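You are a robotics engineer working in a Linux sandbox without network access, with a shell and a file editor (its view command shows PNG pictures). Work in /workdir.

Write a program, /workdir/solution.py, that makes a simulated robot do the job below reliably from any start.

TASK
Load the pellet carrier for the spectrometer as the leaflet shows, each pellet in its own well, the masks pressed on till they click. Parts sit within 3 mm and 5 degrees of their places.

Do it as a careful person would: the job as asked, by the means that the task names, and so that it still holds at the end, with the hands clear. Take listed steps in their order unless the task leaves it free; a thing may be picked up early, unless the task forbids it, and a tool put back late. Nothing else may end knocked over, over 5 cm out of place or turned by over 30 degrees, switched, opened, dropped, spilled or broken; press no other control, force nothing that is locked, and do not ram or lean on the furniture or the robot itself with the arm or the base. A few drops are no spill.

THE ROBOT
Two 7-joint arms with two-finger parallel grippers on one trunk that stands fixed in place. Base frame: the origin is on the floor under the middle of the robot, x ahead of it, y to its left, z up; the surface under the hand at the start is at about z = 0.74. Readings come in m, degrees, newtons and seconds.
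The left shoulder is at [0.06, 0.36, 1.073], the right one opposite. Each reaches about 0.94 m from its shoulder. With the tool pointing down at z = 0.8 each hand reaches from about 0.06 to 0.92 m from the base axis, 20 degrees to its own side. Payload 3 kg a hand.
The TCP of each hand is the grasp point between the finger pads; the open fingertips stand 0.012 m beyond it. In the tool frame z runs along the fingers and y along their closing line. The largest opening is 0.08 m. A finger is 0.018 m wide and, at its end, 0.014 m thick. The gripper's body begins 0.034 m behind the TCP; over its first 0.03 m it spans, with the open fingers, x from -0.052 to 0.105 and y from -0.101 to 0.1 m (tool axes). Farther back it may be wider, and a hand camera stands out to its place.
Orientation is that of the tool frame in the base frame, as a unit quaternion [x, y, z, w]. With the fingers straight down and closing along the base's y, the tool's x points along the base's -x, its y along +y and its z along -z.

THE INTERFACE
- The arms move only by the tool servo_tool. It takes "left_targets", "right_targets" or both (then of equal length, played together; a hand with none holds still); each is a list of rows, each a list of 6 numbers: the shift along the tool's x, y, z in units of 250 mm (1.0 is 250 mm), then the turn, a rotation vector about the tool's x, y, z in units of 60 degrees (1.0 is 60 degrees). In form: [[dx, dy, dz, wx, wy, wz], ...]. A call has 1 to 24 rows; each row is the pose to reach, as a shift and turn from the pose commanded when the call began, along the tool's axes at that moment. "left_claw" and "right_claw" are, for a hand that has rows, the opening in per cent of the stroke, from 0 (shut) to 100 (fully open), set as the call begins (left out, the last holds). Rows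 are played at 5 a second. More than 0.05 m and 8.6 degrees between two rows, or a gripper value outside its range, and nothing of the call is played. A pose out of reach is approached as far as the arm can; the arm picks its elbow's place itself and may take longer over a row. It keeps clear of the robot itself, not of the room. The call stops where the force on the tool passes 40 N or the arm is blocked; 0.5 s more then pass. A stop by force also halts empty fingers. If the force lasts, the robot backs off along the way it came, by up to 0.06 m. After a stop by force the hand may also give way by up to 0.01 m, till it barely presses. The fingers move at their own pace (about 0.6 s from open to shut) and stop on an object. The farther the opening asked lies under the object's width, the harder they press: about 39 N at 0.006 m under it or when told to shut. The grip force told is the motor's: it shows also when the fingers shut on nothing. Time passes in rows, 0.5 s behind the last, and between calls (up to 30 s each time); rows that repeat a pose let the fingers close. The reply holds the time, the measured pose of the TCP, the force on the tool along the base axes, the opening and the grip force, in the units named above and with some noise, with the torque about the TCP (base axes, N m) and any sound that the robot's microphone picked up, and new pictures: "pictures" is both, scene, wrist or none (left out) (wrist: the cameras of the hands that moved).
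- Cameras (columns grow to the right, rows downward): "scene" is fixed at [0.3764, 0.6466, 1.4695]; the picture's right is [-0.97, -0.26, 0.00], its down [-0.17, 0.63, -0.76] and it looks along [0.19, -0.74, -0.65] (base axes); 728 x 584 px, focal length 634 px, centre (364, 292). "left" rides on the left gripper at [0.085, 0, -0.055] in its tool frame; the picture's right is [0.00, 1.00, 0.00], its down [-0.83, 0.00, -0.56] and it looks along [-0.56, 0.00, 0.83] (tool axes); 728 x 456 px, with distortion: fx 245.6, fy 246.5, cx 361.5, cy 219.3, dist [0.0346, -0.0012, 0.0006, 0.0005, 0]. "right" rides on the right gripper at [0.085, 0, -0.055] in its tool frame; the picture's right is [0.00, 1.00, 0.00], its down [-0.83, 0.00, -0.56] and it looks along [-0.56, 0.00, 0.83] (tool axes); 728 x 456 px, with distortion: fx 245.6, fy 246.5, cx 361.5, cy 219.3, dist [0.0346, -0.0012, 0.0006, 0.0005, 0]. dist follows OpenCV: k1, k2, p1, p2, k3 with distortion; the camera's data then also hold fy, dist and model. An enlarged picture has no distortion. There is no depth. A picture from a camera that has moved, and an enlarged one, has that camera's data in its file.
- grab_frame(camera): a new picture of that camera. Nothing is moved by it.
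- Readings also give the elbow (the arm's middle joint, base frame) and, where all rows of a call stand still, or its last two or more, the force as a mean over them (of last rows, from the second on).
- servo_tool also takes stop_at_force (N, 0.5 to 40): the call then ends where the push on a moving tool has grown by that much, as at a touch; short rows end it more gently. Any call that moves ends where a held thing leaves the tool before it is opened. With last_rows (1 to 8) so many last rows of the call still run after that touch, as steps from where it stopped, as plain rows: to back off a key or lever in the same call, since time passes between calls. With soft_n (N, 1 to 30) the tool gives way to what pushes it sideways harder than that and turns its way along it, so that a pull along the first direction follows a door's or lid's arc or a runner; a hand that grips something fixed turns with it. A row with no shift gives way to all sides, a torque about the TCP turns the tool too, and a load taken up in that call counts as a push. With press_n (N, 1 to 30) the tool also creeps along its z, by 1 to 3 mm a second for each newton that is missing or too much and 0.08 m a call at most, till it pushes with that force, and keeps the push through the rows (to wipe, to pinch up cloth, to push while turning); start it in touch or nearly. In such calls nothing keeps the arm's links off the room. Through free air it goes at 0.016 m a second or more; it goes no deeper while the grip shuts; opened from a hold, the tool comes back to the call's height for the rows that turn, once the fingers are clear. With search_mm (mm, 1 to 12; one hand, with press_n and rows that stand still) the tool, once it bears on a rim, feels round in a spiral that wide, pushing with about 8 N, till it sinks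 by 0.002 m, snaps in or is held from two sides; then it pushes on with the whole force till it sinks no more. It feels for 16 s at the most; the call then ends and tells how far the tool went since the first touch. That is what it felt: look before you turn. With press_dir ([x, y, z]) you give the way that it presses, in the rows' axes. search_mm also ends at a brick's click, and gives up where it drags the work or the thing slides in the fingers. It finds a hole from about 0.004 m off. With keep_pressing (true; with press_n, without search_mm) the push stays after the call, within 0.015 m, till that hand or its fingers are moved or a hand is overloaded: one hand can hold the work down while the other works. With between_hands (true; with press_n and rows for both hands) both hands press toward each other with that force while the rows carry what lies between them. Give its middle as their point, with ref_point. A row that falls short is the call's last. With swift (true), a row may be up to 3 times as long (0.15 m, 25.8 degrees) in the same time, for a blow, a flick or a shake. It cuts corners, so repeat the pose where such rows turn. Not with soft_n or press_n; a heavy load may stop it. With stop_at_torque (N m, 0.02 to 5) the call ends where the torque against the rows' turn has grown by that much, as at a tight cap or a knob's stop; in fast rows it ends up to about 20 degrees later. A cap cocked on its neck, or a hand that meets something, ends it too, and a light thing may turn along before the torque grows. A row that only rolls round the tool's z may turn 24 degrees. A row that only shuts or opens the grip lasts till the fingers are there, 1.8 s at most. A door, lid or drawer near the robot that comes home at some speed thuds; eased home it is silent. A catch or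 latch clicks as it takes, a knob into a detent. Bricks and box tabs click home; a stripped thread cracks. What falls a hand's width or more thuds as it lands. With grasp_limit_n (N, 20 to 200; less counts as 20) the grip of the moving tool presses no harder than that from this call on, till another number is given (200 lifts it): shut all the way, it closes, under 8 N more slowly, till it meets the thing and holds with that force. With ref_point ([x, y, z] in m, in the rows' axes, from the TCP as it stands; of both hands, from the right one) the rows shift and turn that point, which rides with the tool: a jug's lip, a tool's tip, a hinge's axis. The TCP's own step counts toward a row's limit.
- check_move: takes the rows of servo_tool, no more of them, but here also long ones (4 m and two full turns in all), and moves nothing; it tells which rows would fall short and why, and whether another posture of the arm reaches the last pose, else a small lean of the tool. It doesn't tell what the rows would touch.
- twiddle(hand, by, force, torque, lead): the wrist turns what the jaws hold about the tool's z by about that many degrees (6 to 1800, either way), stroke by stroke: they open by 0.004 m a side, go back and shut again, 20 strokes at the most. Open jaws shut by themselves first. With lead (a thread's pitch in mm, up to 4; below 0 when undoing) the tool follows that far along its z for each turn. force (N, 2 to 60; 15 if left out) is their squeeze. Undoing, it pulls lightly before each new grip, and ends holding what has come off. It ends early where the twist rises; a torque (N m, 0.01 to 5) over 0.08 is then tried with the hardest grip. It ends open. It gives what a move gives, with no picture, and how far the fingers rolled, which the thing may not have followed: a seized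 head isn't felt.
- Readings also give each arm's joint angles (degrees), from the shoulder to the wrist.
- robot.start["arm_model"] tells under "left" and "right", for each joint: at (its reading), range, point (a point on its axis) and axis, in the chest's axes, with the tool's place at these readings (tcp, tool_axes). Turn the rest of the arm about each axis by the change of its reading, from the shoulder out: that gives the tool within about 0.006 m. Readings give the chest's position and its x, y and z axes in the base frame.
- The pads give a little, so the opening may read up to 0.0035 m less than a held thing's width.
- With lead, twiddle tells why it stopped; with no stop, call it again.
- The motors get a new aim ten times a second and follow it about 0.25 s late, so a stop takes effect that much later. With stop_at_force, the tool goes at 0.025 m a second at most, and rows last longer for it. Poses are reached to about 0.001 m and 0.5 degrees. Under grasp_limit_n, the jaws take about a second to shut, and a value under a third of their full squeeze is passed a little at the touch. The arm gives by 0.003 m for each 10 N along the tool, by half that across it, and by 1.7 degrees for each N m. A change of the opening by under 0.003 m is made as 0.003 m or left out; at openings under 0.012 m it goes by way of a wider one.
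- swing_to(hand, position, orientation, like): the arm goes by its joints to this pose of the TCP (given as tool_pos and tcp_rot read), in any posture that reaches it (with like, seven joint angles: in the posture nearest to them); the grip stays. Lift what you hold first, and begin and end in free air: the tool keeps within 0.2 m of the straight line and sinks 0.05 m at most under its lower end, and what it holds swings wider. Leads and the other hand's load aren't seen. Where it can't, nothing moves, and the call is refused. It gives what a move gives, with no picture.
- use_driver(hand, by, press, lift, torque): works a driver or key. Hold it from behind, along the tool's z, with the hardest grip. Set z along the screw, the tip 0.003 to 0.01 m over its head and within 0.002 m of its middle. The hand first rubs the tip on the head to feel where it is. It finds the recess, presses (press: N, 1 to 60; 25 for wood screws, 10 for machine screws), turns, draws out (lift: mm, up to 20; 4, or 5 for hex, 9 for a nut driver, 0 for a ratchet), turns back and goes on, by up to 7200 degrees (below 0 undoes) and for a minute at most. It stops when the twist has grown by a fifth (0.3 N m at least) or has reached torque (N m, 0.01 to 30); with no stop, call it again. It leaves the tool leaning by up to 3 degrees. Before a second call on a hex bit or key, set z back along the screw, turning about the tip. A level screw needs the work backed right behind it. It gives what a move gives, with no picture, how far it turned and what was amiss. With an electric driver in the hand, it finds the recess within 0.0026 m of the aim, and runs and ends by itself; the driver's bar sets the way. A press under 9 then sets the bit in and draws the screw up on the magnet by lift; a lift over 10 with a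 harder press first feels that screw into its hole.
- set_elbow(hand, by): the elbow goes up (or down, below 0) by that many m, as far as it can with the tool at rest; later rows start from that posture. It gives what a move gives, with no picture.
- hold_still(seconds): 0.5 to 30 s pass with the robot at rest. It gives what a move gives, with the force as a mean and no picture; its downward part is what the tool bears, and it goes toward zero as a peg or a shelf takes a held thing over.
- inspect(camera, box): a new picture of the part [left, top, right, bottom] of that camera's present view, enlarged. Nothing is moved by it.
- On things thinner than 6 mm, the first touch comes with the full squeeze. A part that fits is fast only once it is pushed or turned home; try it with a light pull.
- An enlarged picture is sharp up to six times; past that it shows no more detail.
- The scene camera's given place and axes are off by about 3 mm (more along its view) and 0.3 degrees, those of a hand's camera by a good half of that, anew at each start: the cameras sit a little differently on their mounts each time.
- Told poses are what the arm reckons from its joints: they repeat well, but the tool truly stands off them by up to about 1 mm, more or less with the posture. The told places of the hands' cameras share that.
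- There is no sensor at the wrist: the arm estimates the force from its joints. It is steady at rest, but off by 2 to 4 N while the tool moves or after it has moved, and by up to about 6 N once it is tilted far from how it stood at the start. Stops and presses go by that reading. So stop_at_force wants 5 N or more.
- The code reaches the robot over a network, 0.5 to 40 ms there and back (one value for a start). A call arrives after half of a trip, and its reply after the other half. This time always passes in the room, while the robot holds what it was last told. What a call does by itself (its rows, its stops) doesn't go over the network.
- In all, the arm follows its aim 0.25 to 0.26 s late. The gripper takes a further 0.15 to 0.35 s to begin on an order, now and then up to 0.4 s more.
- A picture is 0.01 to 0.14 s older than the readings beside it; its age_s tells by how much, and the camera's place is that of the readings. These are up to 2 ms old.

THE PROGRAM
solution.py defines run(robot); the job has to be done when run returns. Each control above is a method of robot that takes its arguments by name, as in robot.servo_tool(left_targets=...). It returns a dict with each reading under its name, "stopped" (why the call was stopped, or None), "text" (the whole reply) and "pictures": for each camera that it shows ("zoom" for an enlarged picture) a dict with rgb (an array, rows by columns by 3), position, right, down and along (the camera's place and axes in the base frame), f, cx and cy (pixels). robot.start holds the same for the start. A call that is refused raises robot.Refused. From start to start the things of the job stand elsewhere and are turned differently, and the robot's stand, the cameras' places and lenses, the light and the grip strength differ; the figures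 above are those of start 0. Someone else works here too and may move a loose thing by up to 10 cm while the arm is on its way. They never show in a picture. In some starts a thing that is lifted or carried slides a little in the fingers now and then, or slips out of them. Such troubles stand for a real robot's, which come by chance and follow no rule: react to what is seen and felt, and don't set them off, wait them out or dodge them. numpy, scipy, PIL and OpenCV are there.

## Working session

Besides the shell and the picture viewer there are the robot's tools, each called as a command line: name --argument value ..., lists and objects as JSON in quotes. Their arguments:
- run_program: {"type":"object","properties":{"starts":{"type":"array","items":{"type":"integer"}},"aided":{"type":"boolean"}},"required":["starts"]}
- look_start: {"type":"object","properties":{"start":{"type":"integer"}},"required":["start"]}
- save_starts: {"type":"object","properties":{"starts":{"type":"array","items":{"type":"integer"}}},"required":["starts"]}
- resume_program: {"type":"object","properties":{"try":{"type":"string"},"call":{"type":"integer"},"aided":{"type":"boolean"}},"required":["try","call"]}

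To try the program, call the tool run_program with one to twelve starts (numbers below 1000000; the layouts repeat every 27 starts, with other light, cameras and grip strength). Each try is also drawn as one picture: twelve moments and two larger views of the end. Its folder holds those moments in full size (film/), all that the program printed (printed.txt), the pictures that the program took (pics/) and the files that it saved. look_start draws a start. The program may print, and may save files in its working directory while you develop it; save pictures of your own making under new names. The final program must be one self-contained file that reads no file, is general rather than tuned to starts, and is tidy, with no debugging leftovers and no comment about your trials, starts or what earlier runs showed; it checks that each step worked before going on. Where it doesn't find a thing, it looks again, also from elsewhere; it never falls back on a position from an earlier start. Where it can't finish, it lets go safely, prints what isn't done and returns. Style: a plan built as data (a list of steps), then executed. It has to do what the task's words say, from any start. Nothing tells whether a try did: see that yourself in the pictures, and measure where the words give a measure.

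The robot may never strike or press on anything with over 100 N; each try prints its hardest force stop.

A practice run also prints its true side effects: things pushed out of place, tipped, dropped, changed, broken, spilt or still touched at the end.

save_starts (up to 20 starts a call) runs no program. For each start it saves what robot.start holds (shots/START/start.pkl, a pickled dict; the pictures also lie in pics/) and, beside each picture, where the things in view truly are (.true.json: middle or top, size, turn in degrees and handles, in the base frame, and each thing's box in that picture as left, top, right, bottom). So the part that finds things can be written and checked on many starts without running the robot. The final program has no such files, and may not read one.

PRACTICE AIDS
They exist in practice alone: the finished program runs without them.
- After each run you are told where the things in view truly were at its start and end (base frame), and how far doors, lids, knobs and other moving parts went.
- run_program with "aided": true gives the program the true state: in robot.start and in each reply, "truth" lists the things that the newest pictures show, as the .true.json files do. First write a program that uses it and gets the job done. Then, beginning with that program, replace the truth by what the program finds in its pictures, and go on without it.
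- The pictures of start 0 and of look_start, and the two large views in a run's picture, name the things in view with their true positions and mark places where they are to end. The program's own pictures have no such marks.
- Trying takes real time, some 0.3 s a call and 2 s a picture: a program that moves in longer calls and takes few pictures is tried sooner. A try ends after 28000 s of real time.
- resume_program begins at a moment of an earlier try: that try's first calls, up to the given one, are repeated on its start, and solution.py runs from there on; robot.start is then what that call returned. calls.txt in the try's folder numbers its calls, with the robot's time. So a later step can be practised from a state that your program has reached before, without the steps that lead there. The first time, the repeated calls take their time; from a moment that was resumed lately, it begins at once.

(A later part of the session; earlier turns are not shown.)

```bash
cd /workdir; ls; wc -l src/*; cat src/a_head.py src/b_vision.py
```

```text
base.py
cal0.npy
cal1.npy
dbg.py
dev.py
exp1.py
exp2.py
exp3.py
exp4.py
exp5.py
exp6.py
g1.py
g2.py
g3.py
g4.py
g5.py
g6.py
g7.py
g8.py
g9.py
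geo.py
mk.sh
mont.py
pics
rows.pkl
runs
sb.sh
shots
solution.py
src
start0
t1.py
t10.py
t11.py
t2.py
t3.py
t4.py
t5.py
t6.py
t7.py
t8.py
t9.py
truth.py
worlds.pkl
x1.py
  104 src/a_head.py
  208 src/b_vision.py
  170 src/c_find.py
  197 src/d_hand.py
  142 src/e_plan.py
  285 src/f_job.py
 1106 total
"""Load the spectrometer's pellet carrier as its leaflet shows.

Five steel holders go into the wells, a spacer ring into each holder, the five
pellets onto the rings and a mask over each pellet, pressed on till it clicks.
Everything is found with the hand cameras. Lengths are in m and angles in
degrees; heights are counted from the table top.
"""
from collections import Counter
from dataclasses import dataclass, field, replace
from functools import cached_property
from itertools import combinations, product

import cv2
import numpy as np
from scipy.ndimage import maximum_filter
from scipy.optimize import least_squares
from scipy.spatial.transform import Rotation

MM = 0.001
TABLE_Z = 0.74
UP = np.array([0.0, 0.0, 1.0])
norm = np.linalg.norm


def heading(angle):
    """The level unit vector that points this many degrees left of ahead."""
    return np.array([np.cos(np.radians(angle)), np.sin(np.radians(angle)), 0.0])


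def bearing(vector):
    return np.degrees(np.arctan2(vector[1], vector[0]))


def at_height(point, height):
    return np.array([point[0], point[1], TABLE_Z + height])


def apart(a, b):
    """The level distance between two points."""
    return float(np.hypot(a[0] - b[0], a[1] - b[1]))


# ---------------------------------------------------------------- the things

class Shape:
    """A turned part. Its section, edges and top face are (radius, height) in mm."""

    def __init__(self, name, section, edges, face):
        self.name = name
        self.edges = np.array(edges) * MM
        self.face = np.array(face) * MM
        self.radius, self.height = np.max(section, axis=0) * MM
        self.section = np.zeros((400, 400), np.uint8)
        cv2.fillPoly(self.section, [np.round(np.array(section) * 10).astype(np.int32)], 1)
        self.section = cv2.erode(self.section, np.ones((5, 5), np.uint8))

    def contains(self, points):
        """Which of these points, in the part's own frame, lie in its material."""
        radius = np.round(np.hypot(points[..., 0], points[..., 1]) * 1e4).astype(int)
        height = np.round(points[..., 2] * 1e4).astype(int)
        return (height > 0) & (self.section[height.clip(0, 399), radius.clip(0, 399)] > 0)


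WELL = Shape(
    "well",
    section=[(0, 0), (38, 0), (38, 21), (27.1, 21), (25.6, 19.5), (25.6, 9), (0, 9)],
    edges=[(27.1, 21), (25.6, 19.5), (25.6, 9)],
    face=(29, 32, 21))
HOLDER = Shape(
    "holder",
    section=[(0, 0), (24.2, 0), (25, 0.8), (25, 21.4), (24.4, 22), (23, 22), (23, 29.4),
             (22.4, 30), (21.2, 30), (20.5, 29.2), (20.5, 4), (0, 4)],
    edges=[(21.2, 30), (22.4, 30), (20.5, 29.2), (22.9, 29.4), (24.9, 21.4), (23, 22), (25, 0.8)],
    face=(21.4, 22.2, 30))
SPACER = Shape(
    "spacer",
    section=[(11.9, 0), (19, 0), (20, 1), (20, 17), (19, 18), (11.9, 18)],
    edges=[(11.9, 18), (19, 18), (20, 17), (20, 1), (11.9, 0)],
    face=(13.5, 17.5, 18))
PELLET = Shape(
    "pellet",
    section=[(0, 0), (19, 0), (20, 1), (20, 13), (19, 14), (0, 14)],
    edges=[(16.4, 14), (19, 14), (20, 13), (20, 1)],
    face=(2, 13, 14))
MASK = Shape(
    "mask",
    section=[(24, 0), (26, 0), (26, 16), (25, 17), (16.1, 17), (15, 15.8), (15, 14.3),
             (23.3, 14.3), (23.3, 1)],
    edges=[(16.1, 17), (25, 17), (26, 16), (15, 15.8), (15, 14.3), (26, 0)],
    face=(17.5, 23.5, 17))
PARTS = (HOLDER, SPACER, PELLET, MASK)

# The height of each shape's foot in a loaded well.
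SEAT = {WELL: 0.0, HOLDER: 9 * MM, SPACER: 13 * MM, PELLET: 31 * MM, MASK: 31 * MM}
WELL_PITCH = 68 * MM
GRIP_MIDDLE, GRIP_HEIGHT = 179 * MM, 34 * MM
# The carrier's body and its grip, in mm from the third well: along, across and up.
CARRIER_BOXES = np.array([[(-171, -46, -50), (171, 40, 21)], [(-190, -36, -50), (-168, 32, 34)]]) * MM
LEAFLET_SLANT, LEAFLET_LEAN = 0.30, 30.0

# From well 1, at the blue grip: iron ore, limestone, bauxite, manganese ore, copper ore.
PELLET_ORDER = ("red", "white", "orange", "black", "green")



# -------------------------------------------------------------------- seeing

@dataclass(eq=False)
class Placed:
    """A shape somewhere: the middle of its foot and its axes."""
    shape: Shape
    foot: np.ndarray
    axes: np.ndarray = field(default_factory=lambda: np.eye(3))
    support: float = 0.0
    kind: str = ""

    def contains(self, points):
        return self.shape.contains((points - self.foot) @ self.axes)

    def distance(self, points):
        """How far these points are from the cylinder that encloses it."""
        local = (points - self.foot) @ self.axes
        beside = np.hypot(local[..., 0], local[..., 1]) - self.shape.radius
        over = np.abs(local[..., 2] - self.shape.height / 2) - self.shape.height / 2
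        return np.hypot(beside.clip(0), over.clip(0)) + np.maximum(beside, over).clip(None, 0)

    @property
    def top(self):
        return self.foot + self.shape.height * self.axes[:, 2]

    @property
    def lean(self):
        return float(np.degrees(np.arccos(np.clip(self.axes[2, 2], -1, 1))))


def circles(rings, count):
    """Points on (radius, height) rings, and the tangents there."""
    angle = np.linspace(0, 2 * np.pi, count, endpoint=False)
    cos, sin = np.cos(angle), np.sin(angle)
    points = [np.stack([r * cos, r * sin, np.full(count, z)], axis=1) for r, z in rings]
    return np.concatenate(points), np.tile(np.stack([-sin, cos, 0 * cos], axis=1), (len(rings), 1))


def sample(image, pixels):
    """The image between its pixels; zero outside of it."""
    flat = pixels.reshape(-1, pixels.shape[-2], 2).astype(np.float32)
    values = cv2.remap(image, flat, None, cv2.INTER_LINEAR)
    return values.reshape(pixels.shape[:-1] + image.shape[2:])


def edge_field(rgb, blur):
    """Edge strength (0 to 1, thinned) times the cosine and sine of twice its direction."""
    smooth = cv2.GaussianBlur(np.sqrt(rgb.astype(np.float32) + 8), (0, 0), blur)
    gradient = cv2.Scharr(smooth, -1, 1, 0) / 32 + 1j * cv2.Scharr(smooth, -1, 0, 1) / 32
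    doubled = (gradient ** 2).sum(axis=2)
    size = np.sqrt(np.abs(doubled)) + 1e-6
    faint = 3 * np.median(size[rgb.any(axis=2)]) + 0.05 / blur
    around = cv2.getStructuringElement(cv2.MORPH_ELLIPSE, (2 * round(2 * blur) + 1,) * 2)
    doubled /= cv2.dilate(size, around) * (size + faint)
    return np.dstack([doubled.real, doubled.imag]).astype(np.float32)


def colour_name(rgb, table):
    """The name of a colour, judged against the table's grey in the same light."""
    relative = np.float32(rgb / table)
    hue, saturation, value = cv2.cvtColor(relative.reshape(1, 1, 3), cv2.COLOR_RGB2HSV)[0, 0]
    if saturation < 0.3:
        return "white" if value > 1.05 else "black" if value < 0.8 else "grey"
    for limit, name in ((14, "red"), (35, "orange"), (75, "brass"), (185, "green"), (280, "blue")):
        if hue < limit:
            return name
    return "red"


class View:
    """One picture without distortion, with the place of its camera."""

    def __init__(self, picture, mount=np.zeros(6), hides=None):
        self.rgb = np.ascontiguousarray(picture["rgb"])
        self.focal = picture["f"]
        self.centre = np.array([picture["cx"], picture["cy"]]) - 0.5
        self.told = (np.array(picture["position"]),
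                     Rotation.from_matrix([picture[k] for k in ("right", "down", "along")]))
        self.hides = hides
        self.grey = None
        self.fields = {}
        self.remount(mount)

    def remount(self, mount):
        """Correct the told camera by a shift and a turn along its own axes."""
        position, axes = self.told
        self.origin = position + axes.inv().apply(mount[:3])
        self.axes = (Rotation.from_rotvec(mount[3:]) * axes).as_matrix()

    def project(self, points):
        local = (points - self.origin) @ self.axes.T
        return self.centre + self.focal * local[..., :2] / np.maximum(local[..., 2:], 1e-3)

    def shows(self, points, others=()):
        """Which points are in the picture, with neither a finger nor one of `others` in front."""
        pixels = self.project(points)
        shown = ((pixels > 3) & (pixels < np.array(self.rgb.shape[1::-1]) - 4)).all(axis=-1)
        back = self.origin - points
        back /= norm(back, axis=-1, keepdims=True)
        for thing in others:
            rays = points[:, None] + back[:, None] * np.arange(0.5, 70, 0.7)[:, None] * MM
            shown &= ~thing.contains(rays).any(axis=1)
        if self.hides is not None:
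            shown &= ~self.hides(points, self.origin)
        return shown

    def edges(self, blur):
        if blur not in self.fields:
            self.fields[blur] = edge_field(self.rgb, blur)
        return self.fields[blur]

    def outline(self, part, others=(), count=60):
        """The part's edges that this view can see, in the part's own frame."""
        points, tangents = circles(part.shape.edges, count)
        shown = self.shows(part.foot + points @ part.axes.T, (part, *others))
        return points[shown], tangents[shown]

    def agreement(self, points, tangents, blur):
        """How well the picture has edges that run through these points along these tangents."""
        pixels = self.project(points)
        run = self.project(points + tangents * 0.1 * MM) - pixels
        dx, dy = run[..., 0], run[..., 1]
        seen = sample(self.edges(blur), pixels)
        match = (seen[..., 0] * (dy * dy - dx * dx) - seen[..., 1] * 2 * dx * dy)
        return (match / (dx * dx + dy * dy + 1e-12)).mean(axis=-1)

    def fit(self, guess, shift, turn=(0, 0), others=()):
        """Move a guess, within +-shift along and +-turn about its axes, onto the picture's edges."""
        points, tangents = self.outline(guess, others)
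        if len(points) < 25:
            return replace(guess, support=0.0)
        pivot = UP * guess.shape.height
        span = np.r_[shift, np.radians(turn)]
        grain = np.r_[[MM] * 3, [MM / guess.shape.radius] * 2]
        pixels_per_mm = self.focal * MM / norm(guess.foot - self.origin)
        coarse = round(float(np.clip(0.45 * pixels_per_mm, 1.0, 2.5)), 1)

        def poses(trials):
            turns = Rotation.from_rotvec(np.c_[trials[:, 3:], np.zeros(len(trials))]).as_matrix()
            axes = guess.axes @ turns
            return guess.foot + (trials[:, :3] + pivot) @ guess.axes.T - axes @ pivot, axes

        def scores(trials, blur, every=1):
            feet, axes = poses(trials)
            turned = axes.transpose(0, 2, 1)
            return self.agreement(feet[:, None] + points[::every] @ turned,
                                  tangents[::every] @ turned, blur)

        random = np.random.default_rng(0)
        count = int(np.clip(3 * np.prod(np.maximum(2 * span / grain, 1)), 200, 20000))
        trials = random.uniform(-span, span, (count, 5))
        kept = trials[np.argsort(-scores(trials, coarse, 3))[:12]]
        for step, blur, keep in ((0.8, coarse, 12), (0.5, coarse, 8), (0.35, 1.0, 6), (0.25, 1.0, 4),
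                                 (0.15, 1.0, 2), (0.1, 1.0, 1), (0.06, 1.0, 1), (0.04, 1.0, 1)):
            nudges = random.normal(size=(len(kept), 240 // len(kept), 5)) * step * grain
            nudges[:, 0] = 0
            trials = np.clip(kept[:, None] + nudges, -span, span)
            rated = scores(trials.reshape(-1, 5), blur).reshape(trials.shape[:2])
            order = np.argsort(-rated.max(axis=1))[:keep]
            kept = trials[order, rated.argmax(axis=1)[order]]
        feet, axes = poses(kept)
        return replace(guess, foot=feet[0], axes=axes[0], support=float(rated.max()))

    def colours(self, part, inner, outer, height, others=()):
        """The colours on a flat ring round the part's axis, as far as it is in sight."""
        points = circles([(r, height) for r in np.linspace(inner, outer, 4)], 24)[0]
        points = part.foot + points @ part.axes.T
        points = points[self.shows(points, others)]
        return sample(self.rgb, self.project(points)) + 1.0 if len(points) else np.zeros((0, 3))

    def plan_view(self, grid, height):
        """The picture as if seen from straight above, true at this height; black where unseen."""
        pixels = self.project(grid.points(height))
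        image = np.maximum(sample(self.rgb, pixels), 1)
        image[((pixels < 1) | (pixels > np.array(self.rgb.shape[1::-1]) - 2)).any(axis=-1)] = 0
        return image


class Grid:
    """A patch of the table in cells of 1 mm: rows along x, columns along y."""

    def __init__(self, middle, half_size):
        self.low = np.array(middle[:2]) - half_size
        self.size = tuple(np.round(2 * np.ones(2) * half_size / MM).astype(int))

    def points(self, height):
        cells = np.indices(self.size).transpose(1, 2, 0)
        return np.dstack([self.low + cells * MM, np.full(self.size, TABLE_Z + height)])

    def place(self, cell, height=0.0):
        return at_height(self.low + np.array(cell) * MM, height)


def sightings(view, grid, shape, least, seat=0.0):
    """The places in the grid where the view has rings like the shape's top edges."""
    image = view.plan_view(grid, seat + shape.height)
    seen = cv2.erode(image[..., 0].clip(0, 1), np.ones((9, 9), np.uint8))
    if not seen.any():
        return []
    edges = edge_field(image, 1.0) * seen[..., None]
    radii = shape.edges[shape.edges[:, 1] > shape.height - 2 * MM, 0] / MM
    row, column = np.mgrid[-32:33, -32:33]
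    weight = sum(np.exp(-(np.hypot(row, column) - r) ** 2) for r in radii)
    kernel = weight / weight.sum() * np.exp(2j * np.arctan2(row, column))
    score = cv2.filter2D(edges[..., 0], -1, kernel.real) + cv2.filter2D(edges[..., 1], -1, kernel.imag)
    cells = np.argwhere((score == maximum_filter(score, 25)) & (score > least))
    return [Placed(shape, grid.place(cell, seat), support=float(score[tuple(cell)])) for cell in cells]
```

```bash
cd /workdir; cat src/c_find.py src/d_hand.py
```

```text
# ------------------------------------------------------------------- finding

@dataclass
class Carrier:
    """The middle of its third well, and the level direction from well 1 to well 5."""
    middle: np.ndarray
    along: np.ndarray

    def well(self, number):
        return self.middle + (number - 3) * WELL_PITCH * self.along

    def distance(self, points):
        """How far these points are from its body and grip."""
        axes = np.array([self.along, np.cross(UP, self.along), UP])
        local = (points - self.middle) @ axes.T
        return np.minimum(*(box_distance(local, low, high) for low, high in CARRIER_BOXES))


@dataclass
class Leaflet:
    """A sheet that leans back from its foot line; its prop stands behind it."""
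    middle: np.ndarray
    back: np.ndarray
    half_width: float

    def distance(self, points):
        lean = np.radians(LEAFLET_LEAN)
        offset = points - self.middle
        behind, beside = offset @ self.back, np.abs(offset @ np.cross(UP, self.back))
        outside = np.stack([offset[..., 2] * np.sin(lean) - behind * np.cos(lean),
                            offset[..., 2] - LEAFLET_SLANT * np.cos(lean),
                            beside - self.half_width], axis=-1)
        return norm(outside.clip(0), axis=-1) + outside.max(axis=-1).clip(None, 0)

    def hides(self, point, eye):
        return bool((self.distance(np.linspace(point, eye, 60)) < 0).any())


def box_distance(points, low, high):
    """The distance of points from a box; below zero inside of it."""
    outside = np.maximum(np.array(low) - points, points - np.array(high))
    return norm(outside.clip(0), axis=-1) + outside.max(axis=-1).clip(None, 0)


def table_grey(views):
    return np.median(np.concatenate([view.rgb[::4, ::4].reshape(-1, 3) for view in views]), axis=0)


def footprint(view):
    """The patch of the table that a wide view shows well enough."""
    ahead = view.axes[2] / -view.axes[2, 2] * (view.origin[2] - TABLE_Z)
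    return Grid(view.origin + ahead * 0.8, 0.36)


def gathered(found, within):
    """Sightings of one thing merged into one that has all their support; the best first."""
    groups = []
    for part in sorted(found, key=lambda part: -part.support):
        group = next((g for g in groups if apart(g[0].foot, part.foot) < within), None)
        if group is None:
            groups.append([part])
        else:
            group.append(part)
    merged = [replace(group[0], foot=np.median([part.foot for part in group], axis=0),
                      support=sum(part.support for part in group)) for group in groups]
    return sorted(merged, key=lambda part: -part.support)


def find_carrier(views):
    """Five rings in a row on black, with the blue grip at one end; or None."""
    found = []
    for view, (shape, least) in product(views, ((WELL, 0.42), (HOLDER, 0.33), (MASK, 0.5))):
        for ring in sightings(view, footprint(view), shape, least, SEAT[shape]):
            top = view.colours(Placed(WELL, at_height(ring.foot, 0)), *WELL.face)
            if len(top) > 48 and np.percentile(top.max(axis=1) / view.grey.max(), 25) < 0.7:
                found.append(ring)
    rings = gathered(found, 6 * MM)
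    feet = np.array([at_height(ring.foot, 0) for ring in rings])
    best, carrier = 0.0, None
    for first, last in combinations(feet, 2):
        if abs(apart(first, last) - 4 * WELL_PITCH) > 7 * MM:
            continue
        misses = norm(np.linspace(first, last, 5)[:, None] - feet, axis=2)
        row = misses.argmin(axis=1)
        support = sum(rings[index].support for index in row)
        if misses.min(axis=1).max() < 6 * MM and support > best:
            along = np.arange(-2, 3) @ feet[row]
            best, carrier = support, Carrier(feet[row].mean(axis=0), along / norm(along))
    if carrier is None:
        return None
    blue = []
    for way in (1, -1):
        grip = Placed(WELL, carrier.middle - way * GRIP_MIDDLE * carrier.along)
        patches = [(view.colours(grip, 0, 4 * MM, GRIP_HEIGHT), view.grey) for view in views]
        blue.append(sum(colour_name(np.median(patch, axis=0), grey) == "blue"
                        for patch, grey in patches if len(patch)))
    if blue[0] == blue[1]:
        return None
    return carrier if blue[0] > blue[1] else Carrier(carrier.middle, -carrier.along)


def find_leaflets(views, carrier):
    """The leaflets behind the carrier, by the long lines where table turns to paper."""
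    grid = Grid(carrier.middle + [0.25, 0, 0], np.array([0.17, 0.75]))
    votes, looks = np.zeros(grid.size), np.zeros(grid.size)
    for view in views:
        image = cv2.blur(view.plan_view(grid, 0.0), (3, 3)) / view.grey
        before, after = np.roll(image, 5, axis=0), np.roll(image, -5, axis=0)
        seen = (np.roll(image, 9, axis=0).min(axis=2) > 0) & (np.roll(image, -9, axis=0).min(axis=2) > 0)
        paper = (after[..., 0] > 1.25 * before[..., 0]) & (before.min(axis=2) > 0.5)
        votes += cv2.dilate(np.uint8(seen & paper), np.ones((3, 1), np.uint8)) * seen
        looks += seen
    line = np.uint8(votes > 0.6 * np.maximum(looks, 1))
    line = cv2.morphologyEx(line, cv2.MORPH_CLOSE, np.ones((1, 15), np.uint8))
    line = cv2.morphologyEx(line, cv2.MORPH_OPEN, np.ones((1, 45), np.uint8))
    count, labels = cv2.connectedComponents(line)
    leaflets = []
    for label in range(1, count):
        x, y = (grid.low + np.argwhere(labels == label) * MM).T
        if np.ptp(y) > 0.12:
            slope, offset = np.polyfit(y, x, 1)
            middle = (y.min() + y.max()) / 2
            leaflets.append(Leaflet(np.array([slope * middle + offset, middle, TABLE_Z]),
                                    heading(-np.degrees(np.arctan(slope))), np.ptp(y) / 2))
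    leaflets.sort(key=lambda leaflet: -leaflet.half_width)
    return [leaflet for leaflet in leaflets if abs(leaflet.middle[0] - leaflets[0].middle[0]) < 0.06]


def recognise(view, part):
    """The kind of part that the colours of a sighting on the table speak for, or None."""
    shape = part.shape
    face = view.colours(part, *shape.face)
    around = view.colours(part, shape.radius + 5 * MM, shape.radius + 14 * MM, 0.0, [part])
    if len(face) < 90 or len(around) < 30:
        return None
    table = np.median(around, axis=0)
    if not 0.55 < table.mean() / view.grey.mean() < 1.3:
        return None
    colour = colour_name(np.median(face, axis=0), table)
    middle = np.median(view.colours(part, MM, 8 * MM, shape.height)) / np.median(face)
    if shape is MASK:
        return "mask" if colour in ("brass", "orange") and part.support > 0.48 else None
    if shape is SPACER:
        return "spacer" if colour == "white" and middle < 0.7 and part.support > 0.5 else None
    if np.percentile(around.sum(axis=1), 92) > 1.3 * table.sum():
        return None
    if shape is HOLDER:
        return "holder" if colour == "white" else None
    low, high = np.percentile(face.sum(axis=1), [5, 95])
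    plain = high - low < 0.06 * high + 12
    return colour if plain and colour in PELLET_ORDER and part.support > 0.37 else None


def find_parts(views, carrier, leaflets, grid=None):
    """The parts that stand upright on the table; the plainest shapes claim their places first."""
    parts = []
    for shape in (MASK, SPACER, PELLET, HOLDER):
        found = []
        for view in views:
            for part in sightings(view, grid or footprint(view), shape, 0.33):
                if (carrier.distance(part.foot) > 12 * MM
                        and not any(leaflet.hides(part.foot, view.origin) for leaflet in leaflets)):
                    part.kind = recognise(view, part)
                    found += [part] if part.kind else []
        for part in gathered(found, 10 * MM):
            if all(apart(part.foot, other.foot) > 37 * MM for other in parts):
                parts.append(part)
    return parts


# ----------------------------------------------------------------- the hands

STROKE = 80 * MM
FINGERTIP, FINGER_HALF_WIDTH = 12 * MM, 9 * MM
FINGER_BOX = np.array([(-10, 0.5, -40), (10, 24, 12)]) * MM
ARM_SPAN, WRIST_OFFSET, TOOL_LENGTH = 0.719, 0.088, 0.207
TRAVEL, SURVEY_HEIGHT = 0.09, 0.29
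GUARD_N = 8


def lattice(xs, ys, zs):
    return np.array(list(product(xs, ys, zs)), float) * MM


# Points on the gripper's body, the box at its back, its camera and the wrist, in the tool frame.
HAND_BODY = np.concatenate([
    lattice((-19, 0, 19), np.linspace(-102, 102, 21), [-35]),
    lattice((-22, 22), np.linspace(-104, 104, 15), (-60, -85, -112)),
    lattice((-54, -38), (-17, 0, 17), (-45, -65, -85)),
    lattice((73, 93), (-17, 0, 17), [-50]), lattice((50, 80, 109), (-17, 17), (-68, -86)),
    circles([(0.046, -0.108), (0.093, -0.135), (0.06, -0.18), (0.06, -0.25)], 16)[0]])
WRIST_BALL = circles([(0.02, -0.06), (0.045, -0.045), (0.062, -0.01)], 10)[0]


def finger_points(opening):
    """Points on both fingers, which thicken towards the body, in the tool frame."""
    return np.concatenate([
        lattice((-9.5, 0, 9.5), side * (opening / MM / 2 + np.array([0, 0.5, 1]) * (17 - z / 4)), [z])
        for side, z in product((1, -1), (12, 4, -4, -12, -20, -28))])


@dataclass
class Pose:
    """The TCP's place. At yaw 0 the camera is on the robot's side; a tilt raises the camera."""
    position: np.ndarray
    yaw: float
    tilt: float = 0.0

    @cached_property
    def axes(self):
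        return Rotation.from_euler("yz", [180 + self.tilt, self.yaw], degrees=True).as_matrix()

    @property
    def camera_side(self):
        return -heading(self.yaw)

    @property
    def tip_drop(self):
        """How far the fingertips' lowest corner lies under the TCP."""
        tilt = np.radians(self.tilt)
        return FINGERTIP * np.cos(tilt) + FINGER_HALF_WIDTH * abs(np.sin(tilt))

    def at(self, height):
        return replace(self, position=at_height(self.position, height))

    def moved(self, shift):
        return replace(self, position=self.position + shift)

    def steps_to(self, other, stride):
        """The poses on the straight way to another pose, which is the last of them."""
        shift, yaw, tilt = other.position - self.position, other.yaw - self.yaw, other.tilt - self.tilt
        count = int(max(norm(shift) / stride, np.hypot(yaw, tilt) / 7.5)) + 1
        return [Pose(self.position + k * shift, self.yaw + k * yaw, self.tilt + k * tilt)
                for k in np.arange(1, count + 1) / count]


class Hand:
    """One arm with its gripper and camera."""

    def __init__(self, robot, side):
        start = robot.start
        self.robot, self.side = robot, side
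        self.sign = 1 if side == "left" else -1
        self.shoulder = (np.array(start["chest position"])
                         + np.array(start["arm_model"][side]["point"][1]) @ np.array(start["chest axes"]))
        self.pose = Pose(np.zeros(3), 0.0)
        self.note(start)
        self.lens = start["pictures"][side]
        self.eye = (self.lens["position"] - self.pose.position) @ self.axes
        self.eye_axes = np.array([self.lens[k] for k in ("right", "down", "along")]) @ self.axes
        self.mount, self.calibrated = np.zeros(6), False
        self.held = None

    def note(self, reply):
        """Take in the readings of a reply."""
        self.axes = Rotation.from_quat(reply[self.side + "_tcp_rot"]).as_matrix()
        turn = (bearing(self.axes[:, 1]) - 90 - self.pose.yaw + 180) % 360 - 180
        self.pose = Pose(np.array(reply[self.side + "_tool_pos"]), self.pose.yaw + turn,
                         np.degrees(np.arctan2(self.axes[2, 0], -self.axes[2, 2])))
        self.gap = reply[self.side + "_finger_gap"]
        self.reply = reply

    def outward(self, point):
        return bearing(point - self.shoulder)

    def wrist(self, pose):
        """The middle of the wrist, which stands off the tool's axis towards the shoulder."""
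        along = pose.axes[:, 2]
        flange = pose.position - TOOL_LENGTH * along
        back = np.cross(along, np.cross(self.shoulder - flange, along))
        return flange + WRIST_OFFSET * back / norm(back)

    def spare_reach(self, pose):
        """How much farther the arm could stretch; below zero where the pose is out of its range."""
        least = -207 if pose.tilt > 20 else -198
        if not least < self.sign * (pose.yaw - self.outward(pose.position)) < 102:
            return -1.0
        stretch = norm(self.wrist(pose) - self.shoulder)
        return min(ARM_SPAN - stretch, stretch - 0.22 - 0.0045 * abs(pose.tilt))

    def body(self, pose):
        """Points on the hand and the wrist at this pose."""
        return np.concatenate([pose.position + HAND_BODY @ pose.axes.T, self.wrist(pose) + WRIST_BALL])

    def play(self, poses, opening=None, **options):
        """Play poses as the rows of one call; True unless it was stopped."""
        rows = [np.r_[(pose.position - self.pose.position) @ self.axes / 0.25,
                      Rotation.from_matrix(self.axes.T @ pose.axes).as_rotvec(degrees=True) / 60].tolist()
                for pose in poses]
        if opening is not None:
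            options[self.side + "_claw"] = float(np.clip(100 * opening / STROKE, 0, 100))
        reply = self.robot.servo_tool(**{self.side + "_targets": rows}, **options)
        self.note(reply)
        return not reply["stopped"]

    def follow(self, *waypoints, stride=0.04, opening=None, **options):
        """Go straight from one waypoint to the next and settle; True unless it was stopped."""
        poses = [pose for start, end in zip((self.pose, *waypoints), waypoints)
                 for pose in start.steps_to(end, stride)] + [waypoints[-1]]
        return all(self.play(poses[k:k + 20], opening, **options) for k in range(0, len(poses), 20))

    def feel(self, *waypoints, stride=5 * MM):
        """Like follow, but slowly, and stopping at a touch."""
        return self.follow(*waypoints, stride=stride, stop_at_force=GUARD_N)

    def set_fingers(self, opening):
        """Open or shut the fingers where the hand is, and wait till they stand."""
        self.play([self.pose] * 2, opening)
        for _ in range(4):
            before = self.gap
            self.play([self.pose])
            if abs(self.gap - before) < 0.7 * MM:
                break

    def grips(self, shape):
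        return abs(self.gap - 2 * shape.radius + MM) < 2.5 * MM

    def to_tool(self, part):
        return replace(part, foot=(part.foot - self.pose.position) @ self.axes, axes=self.axes.T @ part.axes)

    def to_base(self, part):
        return replace(part, foot=self.pose.position + self.axes @ part.foot, axes=self.axes @ part.axes)

    def view(self, box):
        """An enlarged picture of this part of the camera's view."""
        picture = self.robot.inspect(camera=self.side, box=[int(round(edge)) for edge in box])
        position, axes, gap = self.pose.position, self.axes, self.gap

        def hides(points, eye):
            rays = (np.linspace(points, eye, 60) - position) @ axes
            rays[..., 1] = np.abs(rays[..., 1]) - gap / 2
            return (box_distance(rays, *FINGER_BOX) < 0).any(axis=0)

        return View(picture["pictures"]["zoom"], self.mount, hides)

    def look_around(self):
        """The middle of the camera's view, clear of the fingers."""
        rows, columns = self.lens["rgb"].shape[:2]
        return self.view([0.187 * columns, 0, 0.813 * columns, 0.625 * rows])

    def look_at(self, point, radius):
        x, y, depth = self.eye_axes @ ((point - self.pose.position) @ self.axes - self.eye)
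        ray = np.array([x, y]) / depth
        middle = [self.lens["cx"], self.lens["cy"]] + self.lens["f"] * ray * (1 + self.lens["dist"][0] * ray @ ray)
        half = self.lens["f"] * radius / depth * np.sqrt(1 + ray @ ray) * np.array([1.6, 1.0])
        size = self.lens["rgb"].shape[1::-1]
        return self.view([*np.clip(middle - half, 0, size), *np.clip(middle + half, 0, size)])

    def calibrate(self, views, sighted):
        """Set the camera's mount so that all views put the sighted thing in one place; the misfit."""
        seen = [view.axes @ (part.top - view.origin) for view, part in zip(views, sighted)]
        top = at_height(np.mean([part.top for part in sighted], axis=0), sighted[0].shape.height)

        def misfits(trial):
            errors = [trial[:3] / (2 * MM), trial[3:6] / np.radians(0.2), trial[8:] / MM]
            for view, point in zip(views, seen):
                view.remount(trial[:6])
                told = view.axes @ (top + trial[6:] - view.origin)
                errors += [(told[:2] / told[2] * point[2] - point[:2]) / (0.2 * MM),
                           [(norm(told) - norm(point)) / (0.4 * MM)]]
            return np.concatenate(errors)

        result = least_squares(misfits, np.zeros(9), x_scale=MM)
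        self.mount = result.x[:6]
        return float(np.abs(result.fun).max())
```

```bash
cd /workdir; cat src/e_plan.py; cat dbg.py mk.sh sb.sh x1.py
```

```text
# ------------------------------------------------------------------ planning

WELLS = (1, 2, 3, 4, 5)
# How high over a part's foot the fingertips grip it, so that they stay clear when it is loaded.
TIP_HEIGHT = {HOLDER: 13.5 * MM, SPACER: 10 * MM, PELLET: 7 * MM, MASK: 4 * MM}
# Tilts of the tool, which give more reach, each with the turns from the arm's direction to try.
TILTS = {0: range(-195, 100, 10),
         **{tilt: range(-205, -120, 5) for tilt in (15, 25, 35, 43, 50)},
         **{tilt: range(-70, 71, 10) for tilt in (-15, -25, -32)}}
PLAY = 8 * MM
LOOK_BACK = 35 * MM


class Setback(Exception):
    """Something did not go as planned; the message says what was seen or felt."""


@dataclass
class Grasp:
    """A way to take a part; `aside` (-1, 0 or 1) sets the wide open hand off to one side of it."""
    hand: Hand
    yaw: float
    tilt: float
    aside: int = 0
    risk: float = 0.0

    def opening(self, part):
        return STROKE if self.aside else 2 * (part.shape.radius + PLAY)

    def pose(self, part):
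        pose = Pose(part.foot, self.yaw, self.tilt)
        tip = TIP_HEIGHT[part.shape] / 2 + MM if self.tilt else TIP_HEIGHT[part.shape]
        short = 9 * MM * np.sin(np.radians(self.tilt))
        beside = self.aside * (STROKE / 2 - part.shape.radius - 4 * MM)
        return pose.moved((tip + pose.tip_drop) * UP - short * pose.camera_side + beside * pose.axes[:, 1])


def viewpoint(point, yaw):
    """The pose from which the camera sees this point past whatever the fingers hold."""
    return Pose(at_height(point, TRAVEL) + LOOK_BACK * heading(yaw), yaw)


class Bench:
    """What is known to be on the table, and the grasps and ways that it leaves free."""

    def __init__(self):
        self.carrier = None
        self.leaflets = []
        self.loose = []
        self.loaded = {well: [] for well in WELLS}
        self.failed = []

    def stack(self, well, foot=None):
        """The well and the parts in it, from the bottom up."""
        foot = self.carrier.well(well) if foot is None else foot
        return [Placed(shape, foot + SEAT[shape] * UP) for shape in (WELL, *self.loaded[well])]

    def distance(self, points):
        """How near these points come to anything on the table."""
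        parts = self.loose + [part for well in WELLS for part in self.stack(well)[1:]]
        low = points[points[:, 2] < TABLE_Z + 0.08]
        nearest = [thing.distance(points).min() for thing in (self.carrier, *self.leaflets)]
        return min(nearest + [part.distance(low).min(initial=1.0) for part in parts])

    def room(self, hand, pose, opening):
        """The least distance between the hand at this pose and anything else."""
        body = hand.body(pose)
        fingers = pose.position + finger_points(opening) @ pose.axes.T
        return min(self.distance(np.concatenate([body, fingers])), body[:, 2].min() - TABLE_Z + 2 * MM)

    def grasps(self, part, hands, tilts=tuple(TILTS), asides=(0,)):
        """The grasps that reach a part standing on the table, the safest first."""
        found = []
        for hand, tilt, aside in product(hands, tilts, asides):
            for turn in TILTS[tilt]:
                grasp = Grasp(hand, hand.outward(part.foot) + hand.sign * turn, tilt, aside)
                pose = grasp.pose(part)
                spare = min(hand.spare_reach(pose), hand.spare_reach(pose.at(TRAVEL)))
                room = self.room(hand, pose, grasp.opening(part)) if spare > MM else -1
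                if room > -3 * MM:
                    tried = sum(hand is other and apart(pose.position, bad.position) < 8 * MM
                                and abs(pose.yaw - bad.yaw) < 12 and abs(pose.tilt - bad.tilt) < 5
                                for other, bad in self.failed)
                    grasp.risk = (4 * max(0, PLAY - room) / MM + max(0, 14 - spare / MM) + 0.2 * abs(tilt)
                                  + 0.01 * abs(turn + 90) + 30 * tried)
                    found.append(grasp)
        return sorted(found, key=lambda grasp: grasp.risk)

    def best_grasp(self, part, hands):
        """The safest grasp, upright if that is safe enough; or None."""
        found = []
        for tilts, asides, good in (([0], [0], 3), (TILTS, [0], 22), (TILTS, [1, -1], 0)):
            found = sorted(found + self.grasps(part, hands, tilts, asides), key=lambda grasp: grasp.risk)
            if found and found[0].risk < good:
                break
        return found[0] if found else None

    def loading_yaw(self, hand, well):
        """The yaw, with the fingers across the carrier, at which a hand loads a well; or None."""
        place = self.carrier.well(well)
        for turn, half_turns in product((0, 15, -15, 30, -30), range(-2, 3)):
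            yaw = bearing(self.carrier.along) + 180 * half_turns + turn
            poses = (Pose(at_height(place, 0.035), yaw), viewpoint(place, yaw))
            if (min(hand.spare_reach(pose) for pose in poses) > 12 * MM
                    and self.room(hand, poses[1], STROKE) > PLAY):
                return yaw
        return None

    def free_spots(self, part, grasp, loaders):
        """Places, nearest first, where a held part can be set down within a loader's reach."""
        spots = [self.carrier.middle + [x, y, 0]
                 for x, y in product(np.arange(-0.2, 0.17, 0.02), np.arange(-0.3, 0.31, 0.02))]
        for spot in sorted(spots, key=lambda spot: apart(spot, part.foot)):
            if (any(apart(spot, hand.shoulder) < 0.76 for hand in loaders)
                    and self.distance(spot[None] + 10 * MM * UP) > part.shape.radius + 22 * MM):
                there = Placed(part.shape, spot, kind=part.kind)
                leave, take = self.grasps(there, [grasp.hand], [grasp.tilt]), self.grasps(there, loaders, [0])
                if leave and take and leave[0].risk < 0.2 * abs(grasp.tilt) + 10 and take[0].risk < 4:
                    yield there, min((way for way in leave if way.risk < leave[0].risk + 2),
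                                     key=lambda way: abs(way.yaw - grasp.yaw))

    def route(self, hand, goal):
        """Waypoints to a pose: straight if that is clear, else drawing back at either end."""
        start = hand.pose

        def margin(pose):
            return min(self.room(hand, pose, STROKE) - PLAY, hand.spare_reach(pose) - 5 * MM, 0)

        def worst(waypoints):
            return min(margin(pose) for a, b in zip((start, *waypoints), waypoints)
                       for pose in a.steps_to(b, 0.02))

        enough = min(margin(start), margin(goal)) - MM
        routes = []
        for first, last in sorted(product((0, 0.06, 0.12, 0.2), repeat=2), key=sum):
            bends = [pose.moved([-back, 0, 0]) for pose, back in ((start, first), (goal, last)) if back]
            routes.append((worst([*bends, goal]), [*bends, goal]))
            if routes[-1][0] >= enough:
                break
        return max(routes, key=lambda route: route[0])[1]



# ---- development log
import time as _t
_LOG=open('log.txt','w'); _N=[0]; _T=[0.0]
def _l(*a): print('%6.1f'%_T[0],*a,file=_LOG,flush=True)
_r=lambda a,k=1:np.round(np.array(a,float),k).tolist()
_fit=View.fit
def _f(self,guess,shift,turn=(0,0),others=()):
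    r=_fit(self,guess,shift,turn,others)
    _l('   fit',getattr(self,'n','-'),guess.shape.name,'sup %.2f'%r.support,'d',_r((r.foot-guess.foot)*1e3),'lean %.1f'%r.lean,'at',_r((r.foot-[0,0,TABLE_Z])*1e3))
    return r
View.fit=_f
_view=Hand.view
def _v(self,box):
    v=_view(self,box); _N[0]+=1; v.n='p%d'%_N[0]; return v
Hand.view=_v
_play=Hand.play
def _p(self,poses,opening=None,**o):
    ok=_play(self,poses,opening,**o); R=self.reply; _T[0]=R['time_s']; _N[0]+=1
    extra={k:v for k,v in R.items() if not k.startswith(('left_','right_','chest','time_s','text','pictures','truth','left joints','right joints')) and v}
    if extra or o.get('press_n') or (o.get('stop_at_force') and norm(self.pose.position-poses[-1].position)>0.0017) or norm(self.pose.position-poses[-1].position)>0.003 and len(poses)<20: _l('   c%d'%_N[0],self.side[0],len(poses),'err',_r((self.pose.position-poses[-1].position)*1e3),'z %.1f'%((self.pose.position[2]-TABLE_Z)*1e3),'F',_r(R[self.side+'_ft_force']),'gap %.1f'%(self.gap*1e3),{k:str(v)[:90] for k,v in extra.items()} or '')
    return ok
Hand.play=_p
def _wrap(name,desc):
    f=getattr(Job,name)
    def g(self,*a,**k):
        _l('c%d'%_N[0],name,desc(self,*a,**k))
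        try: return f(self,*a,**k)
        except Setback as e: _l('SETBACK',name,e); raise
    setattr(Job,name,g)
_wrap('pick',lambda s,p,g:(p.kind,_r(p.foot[:2],3),g.hand.side,round(g.yaw),g.tilt,g.aside,round(g.risk,1)))
_wrap('load',lambda s,h,st,y:(str(st),h.side,round(y)))
_wrap('set_down',lambda s,h,*a:h.side)
_wrap('survey',lambda s,w:'')
_wrap('attempt',lambda s,st:str(st))
_cal=Hand.calibrate
def _c(self,v,s):
    r=_cal(self,v,s); _l('calib',self.side,_r(self.mount[:3]*1e3),_r(np.degrees(self.mount[3:]),2),'misfit %.1f'%r); return r
Hand.calibrate=_c
_fp=find_parts
def find_parts(*a,**k):
    r=_fp(*a,**k); _l('found',dict(Counter(p.kind for p in r))); return r

_go=Job.go
def _g(self,hand,goal,opening=None):
    try: _go(self,hand,goal,opening)
    finally: _l('   go',hand.side[0],_r(goal.position,2),round(goal.yaw),round(goal.tilt),'q',[round(x) for x in hand.reply[hand.side+'_joint angles']])
Job.go=_g
#!/bin/bash
# mk.sh [extra dev files]: build solution.py
cd /workdir; cat src/[a-z]_*.py "$@" > solution.py; python -c "import ast;ast.parse(open('solution.py').read())"; python -m pyflakes solution.py 2>/dev/null | head
#!/bin/bash
# sb.sh RUN [before] [after] [max]: the log round each setback
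grep -v -E "SETBACK attempt" runs/$1/log.txt | grep -m ${4:-9} -B${2:-6} -A${3:-0} SETBACK | sed 's/np.float64//; s/, /,/g' | cut -c1-190
PLAN=[s for s in PLAN if s.well==1]
def _press(self,hand):
    for n in (10,15,20,25,30):
        hand.play([hand.pose]*6,press_n=n); _l(hand.reply['text'].replace('\n',' | ')[-300:]); self.sight_held(hand)
Job.press=_press
ATTEMPTS=3
```

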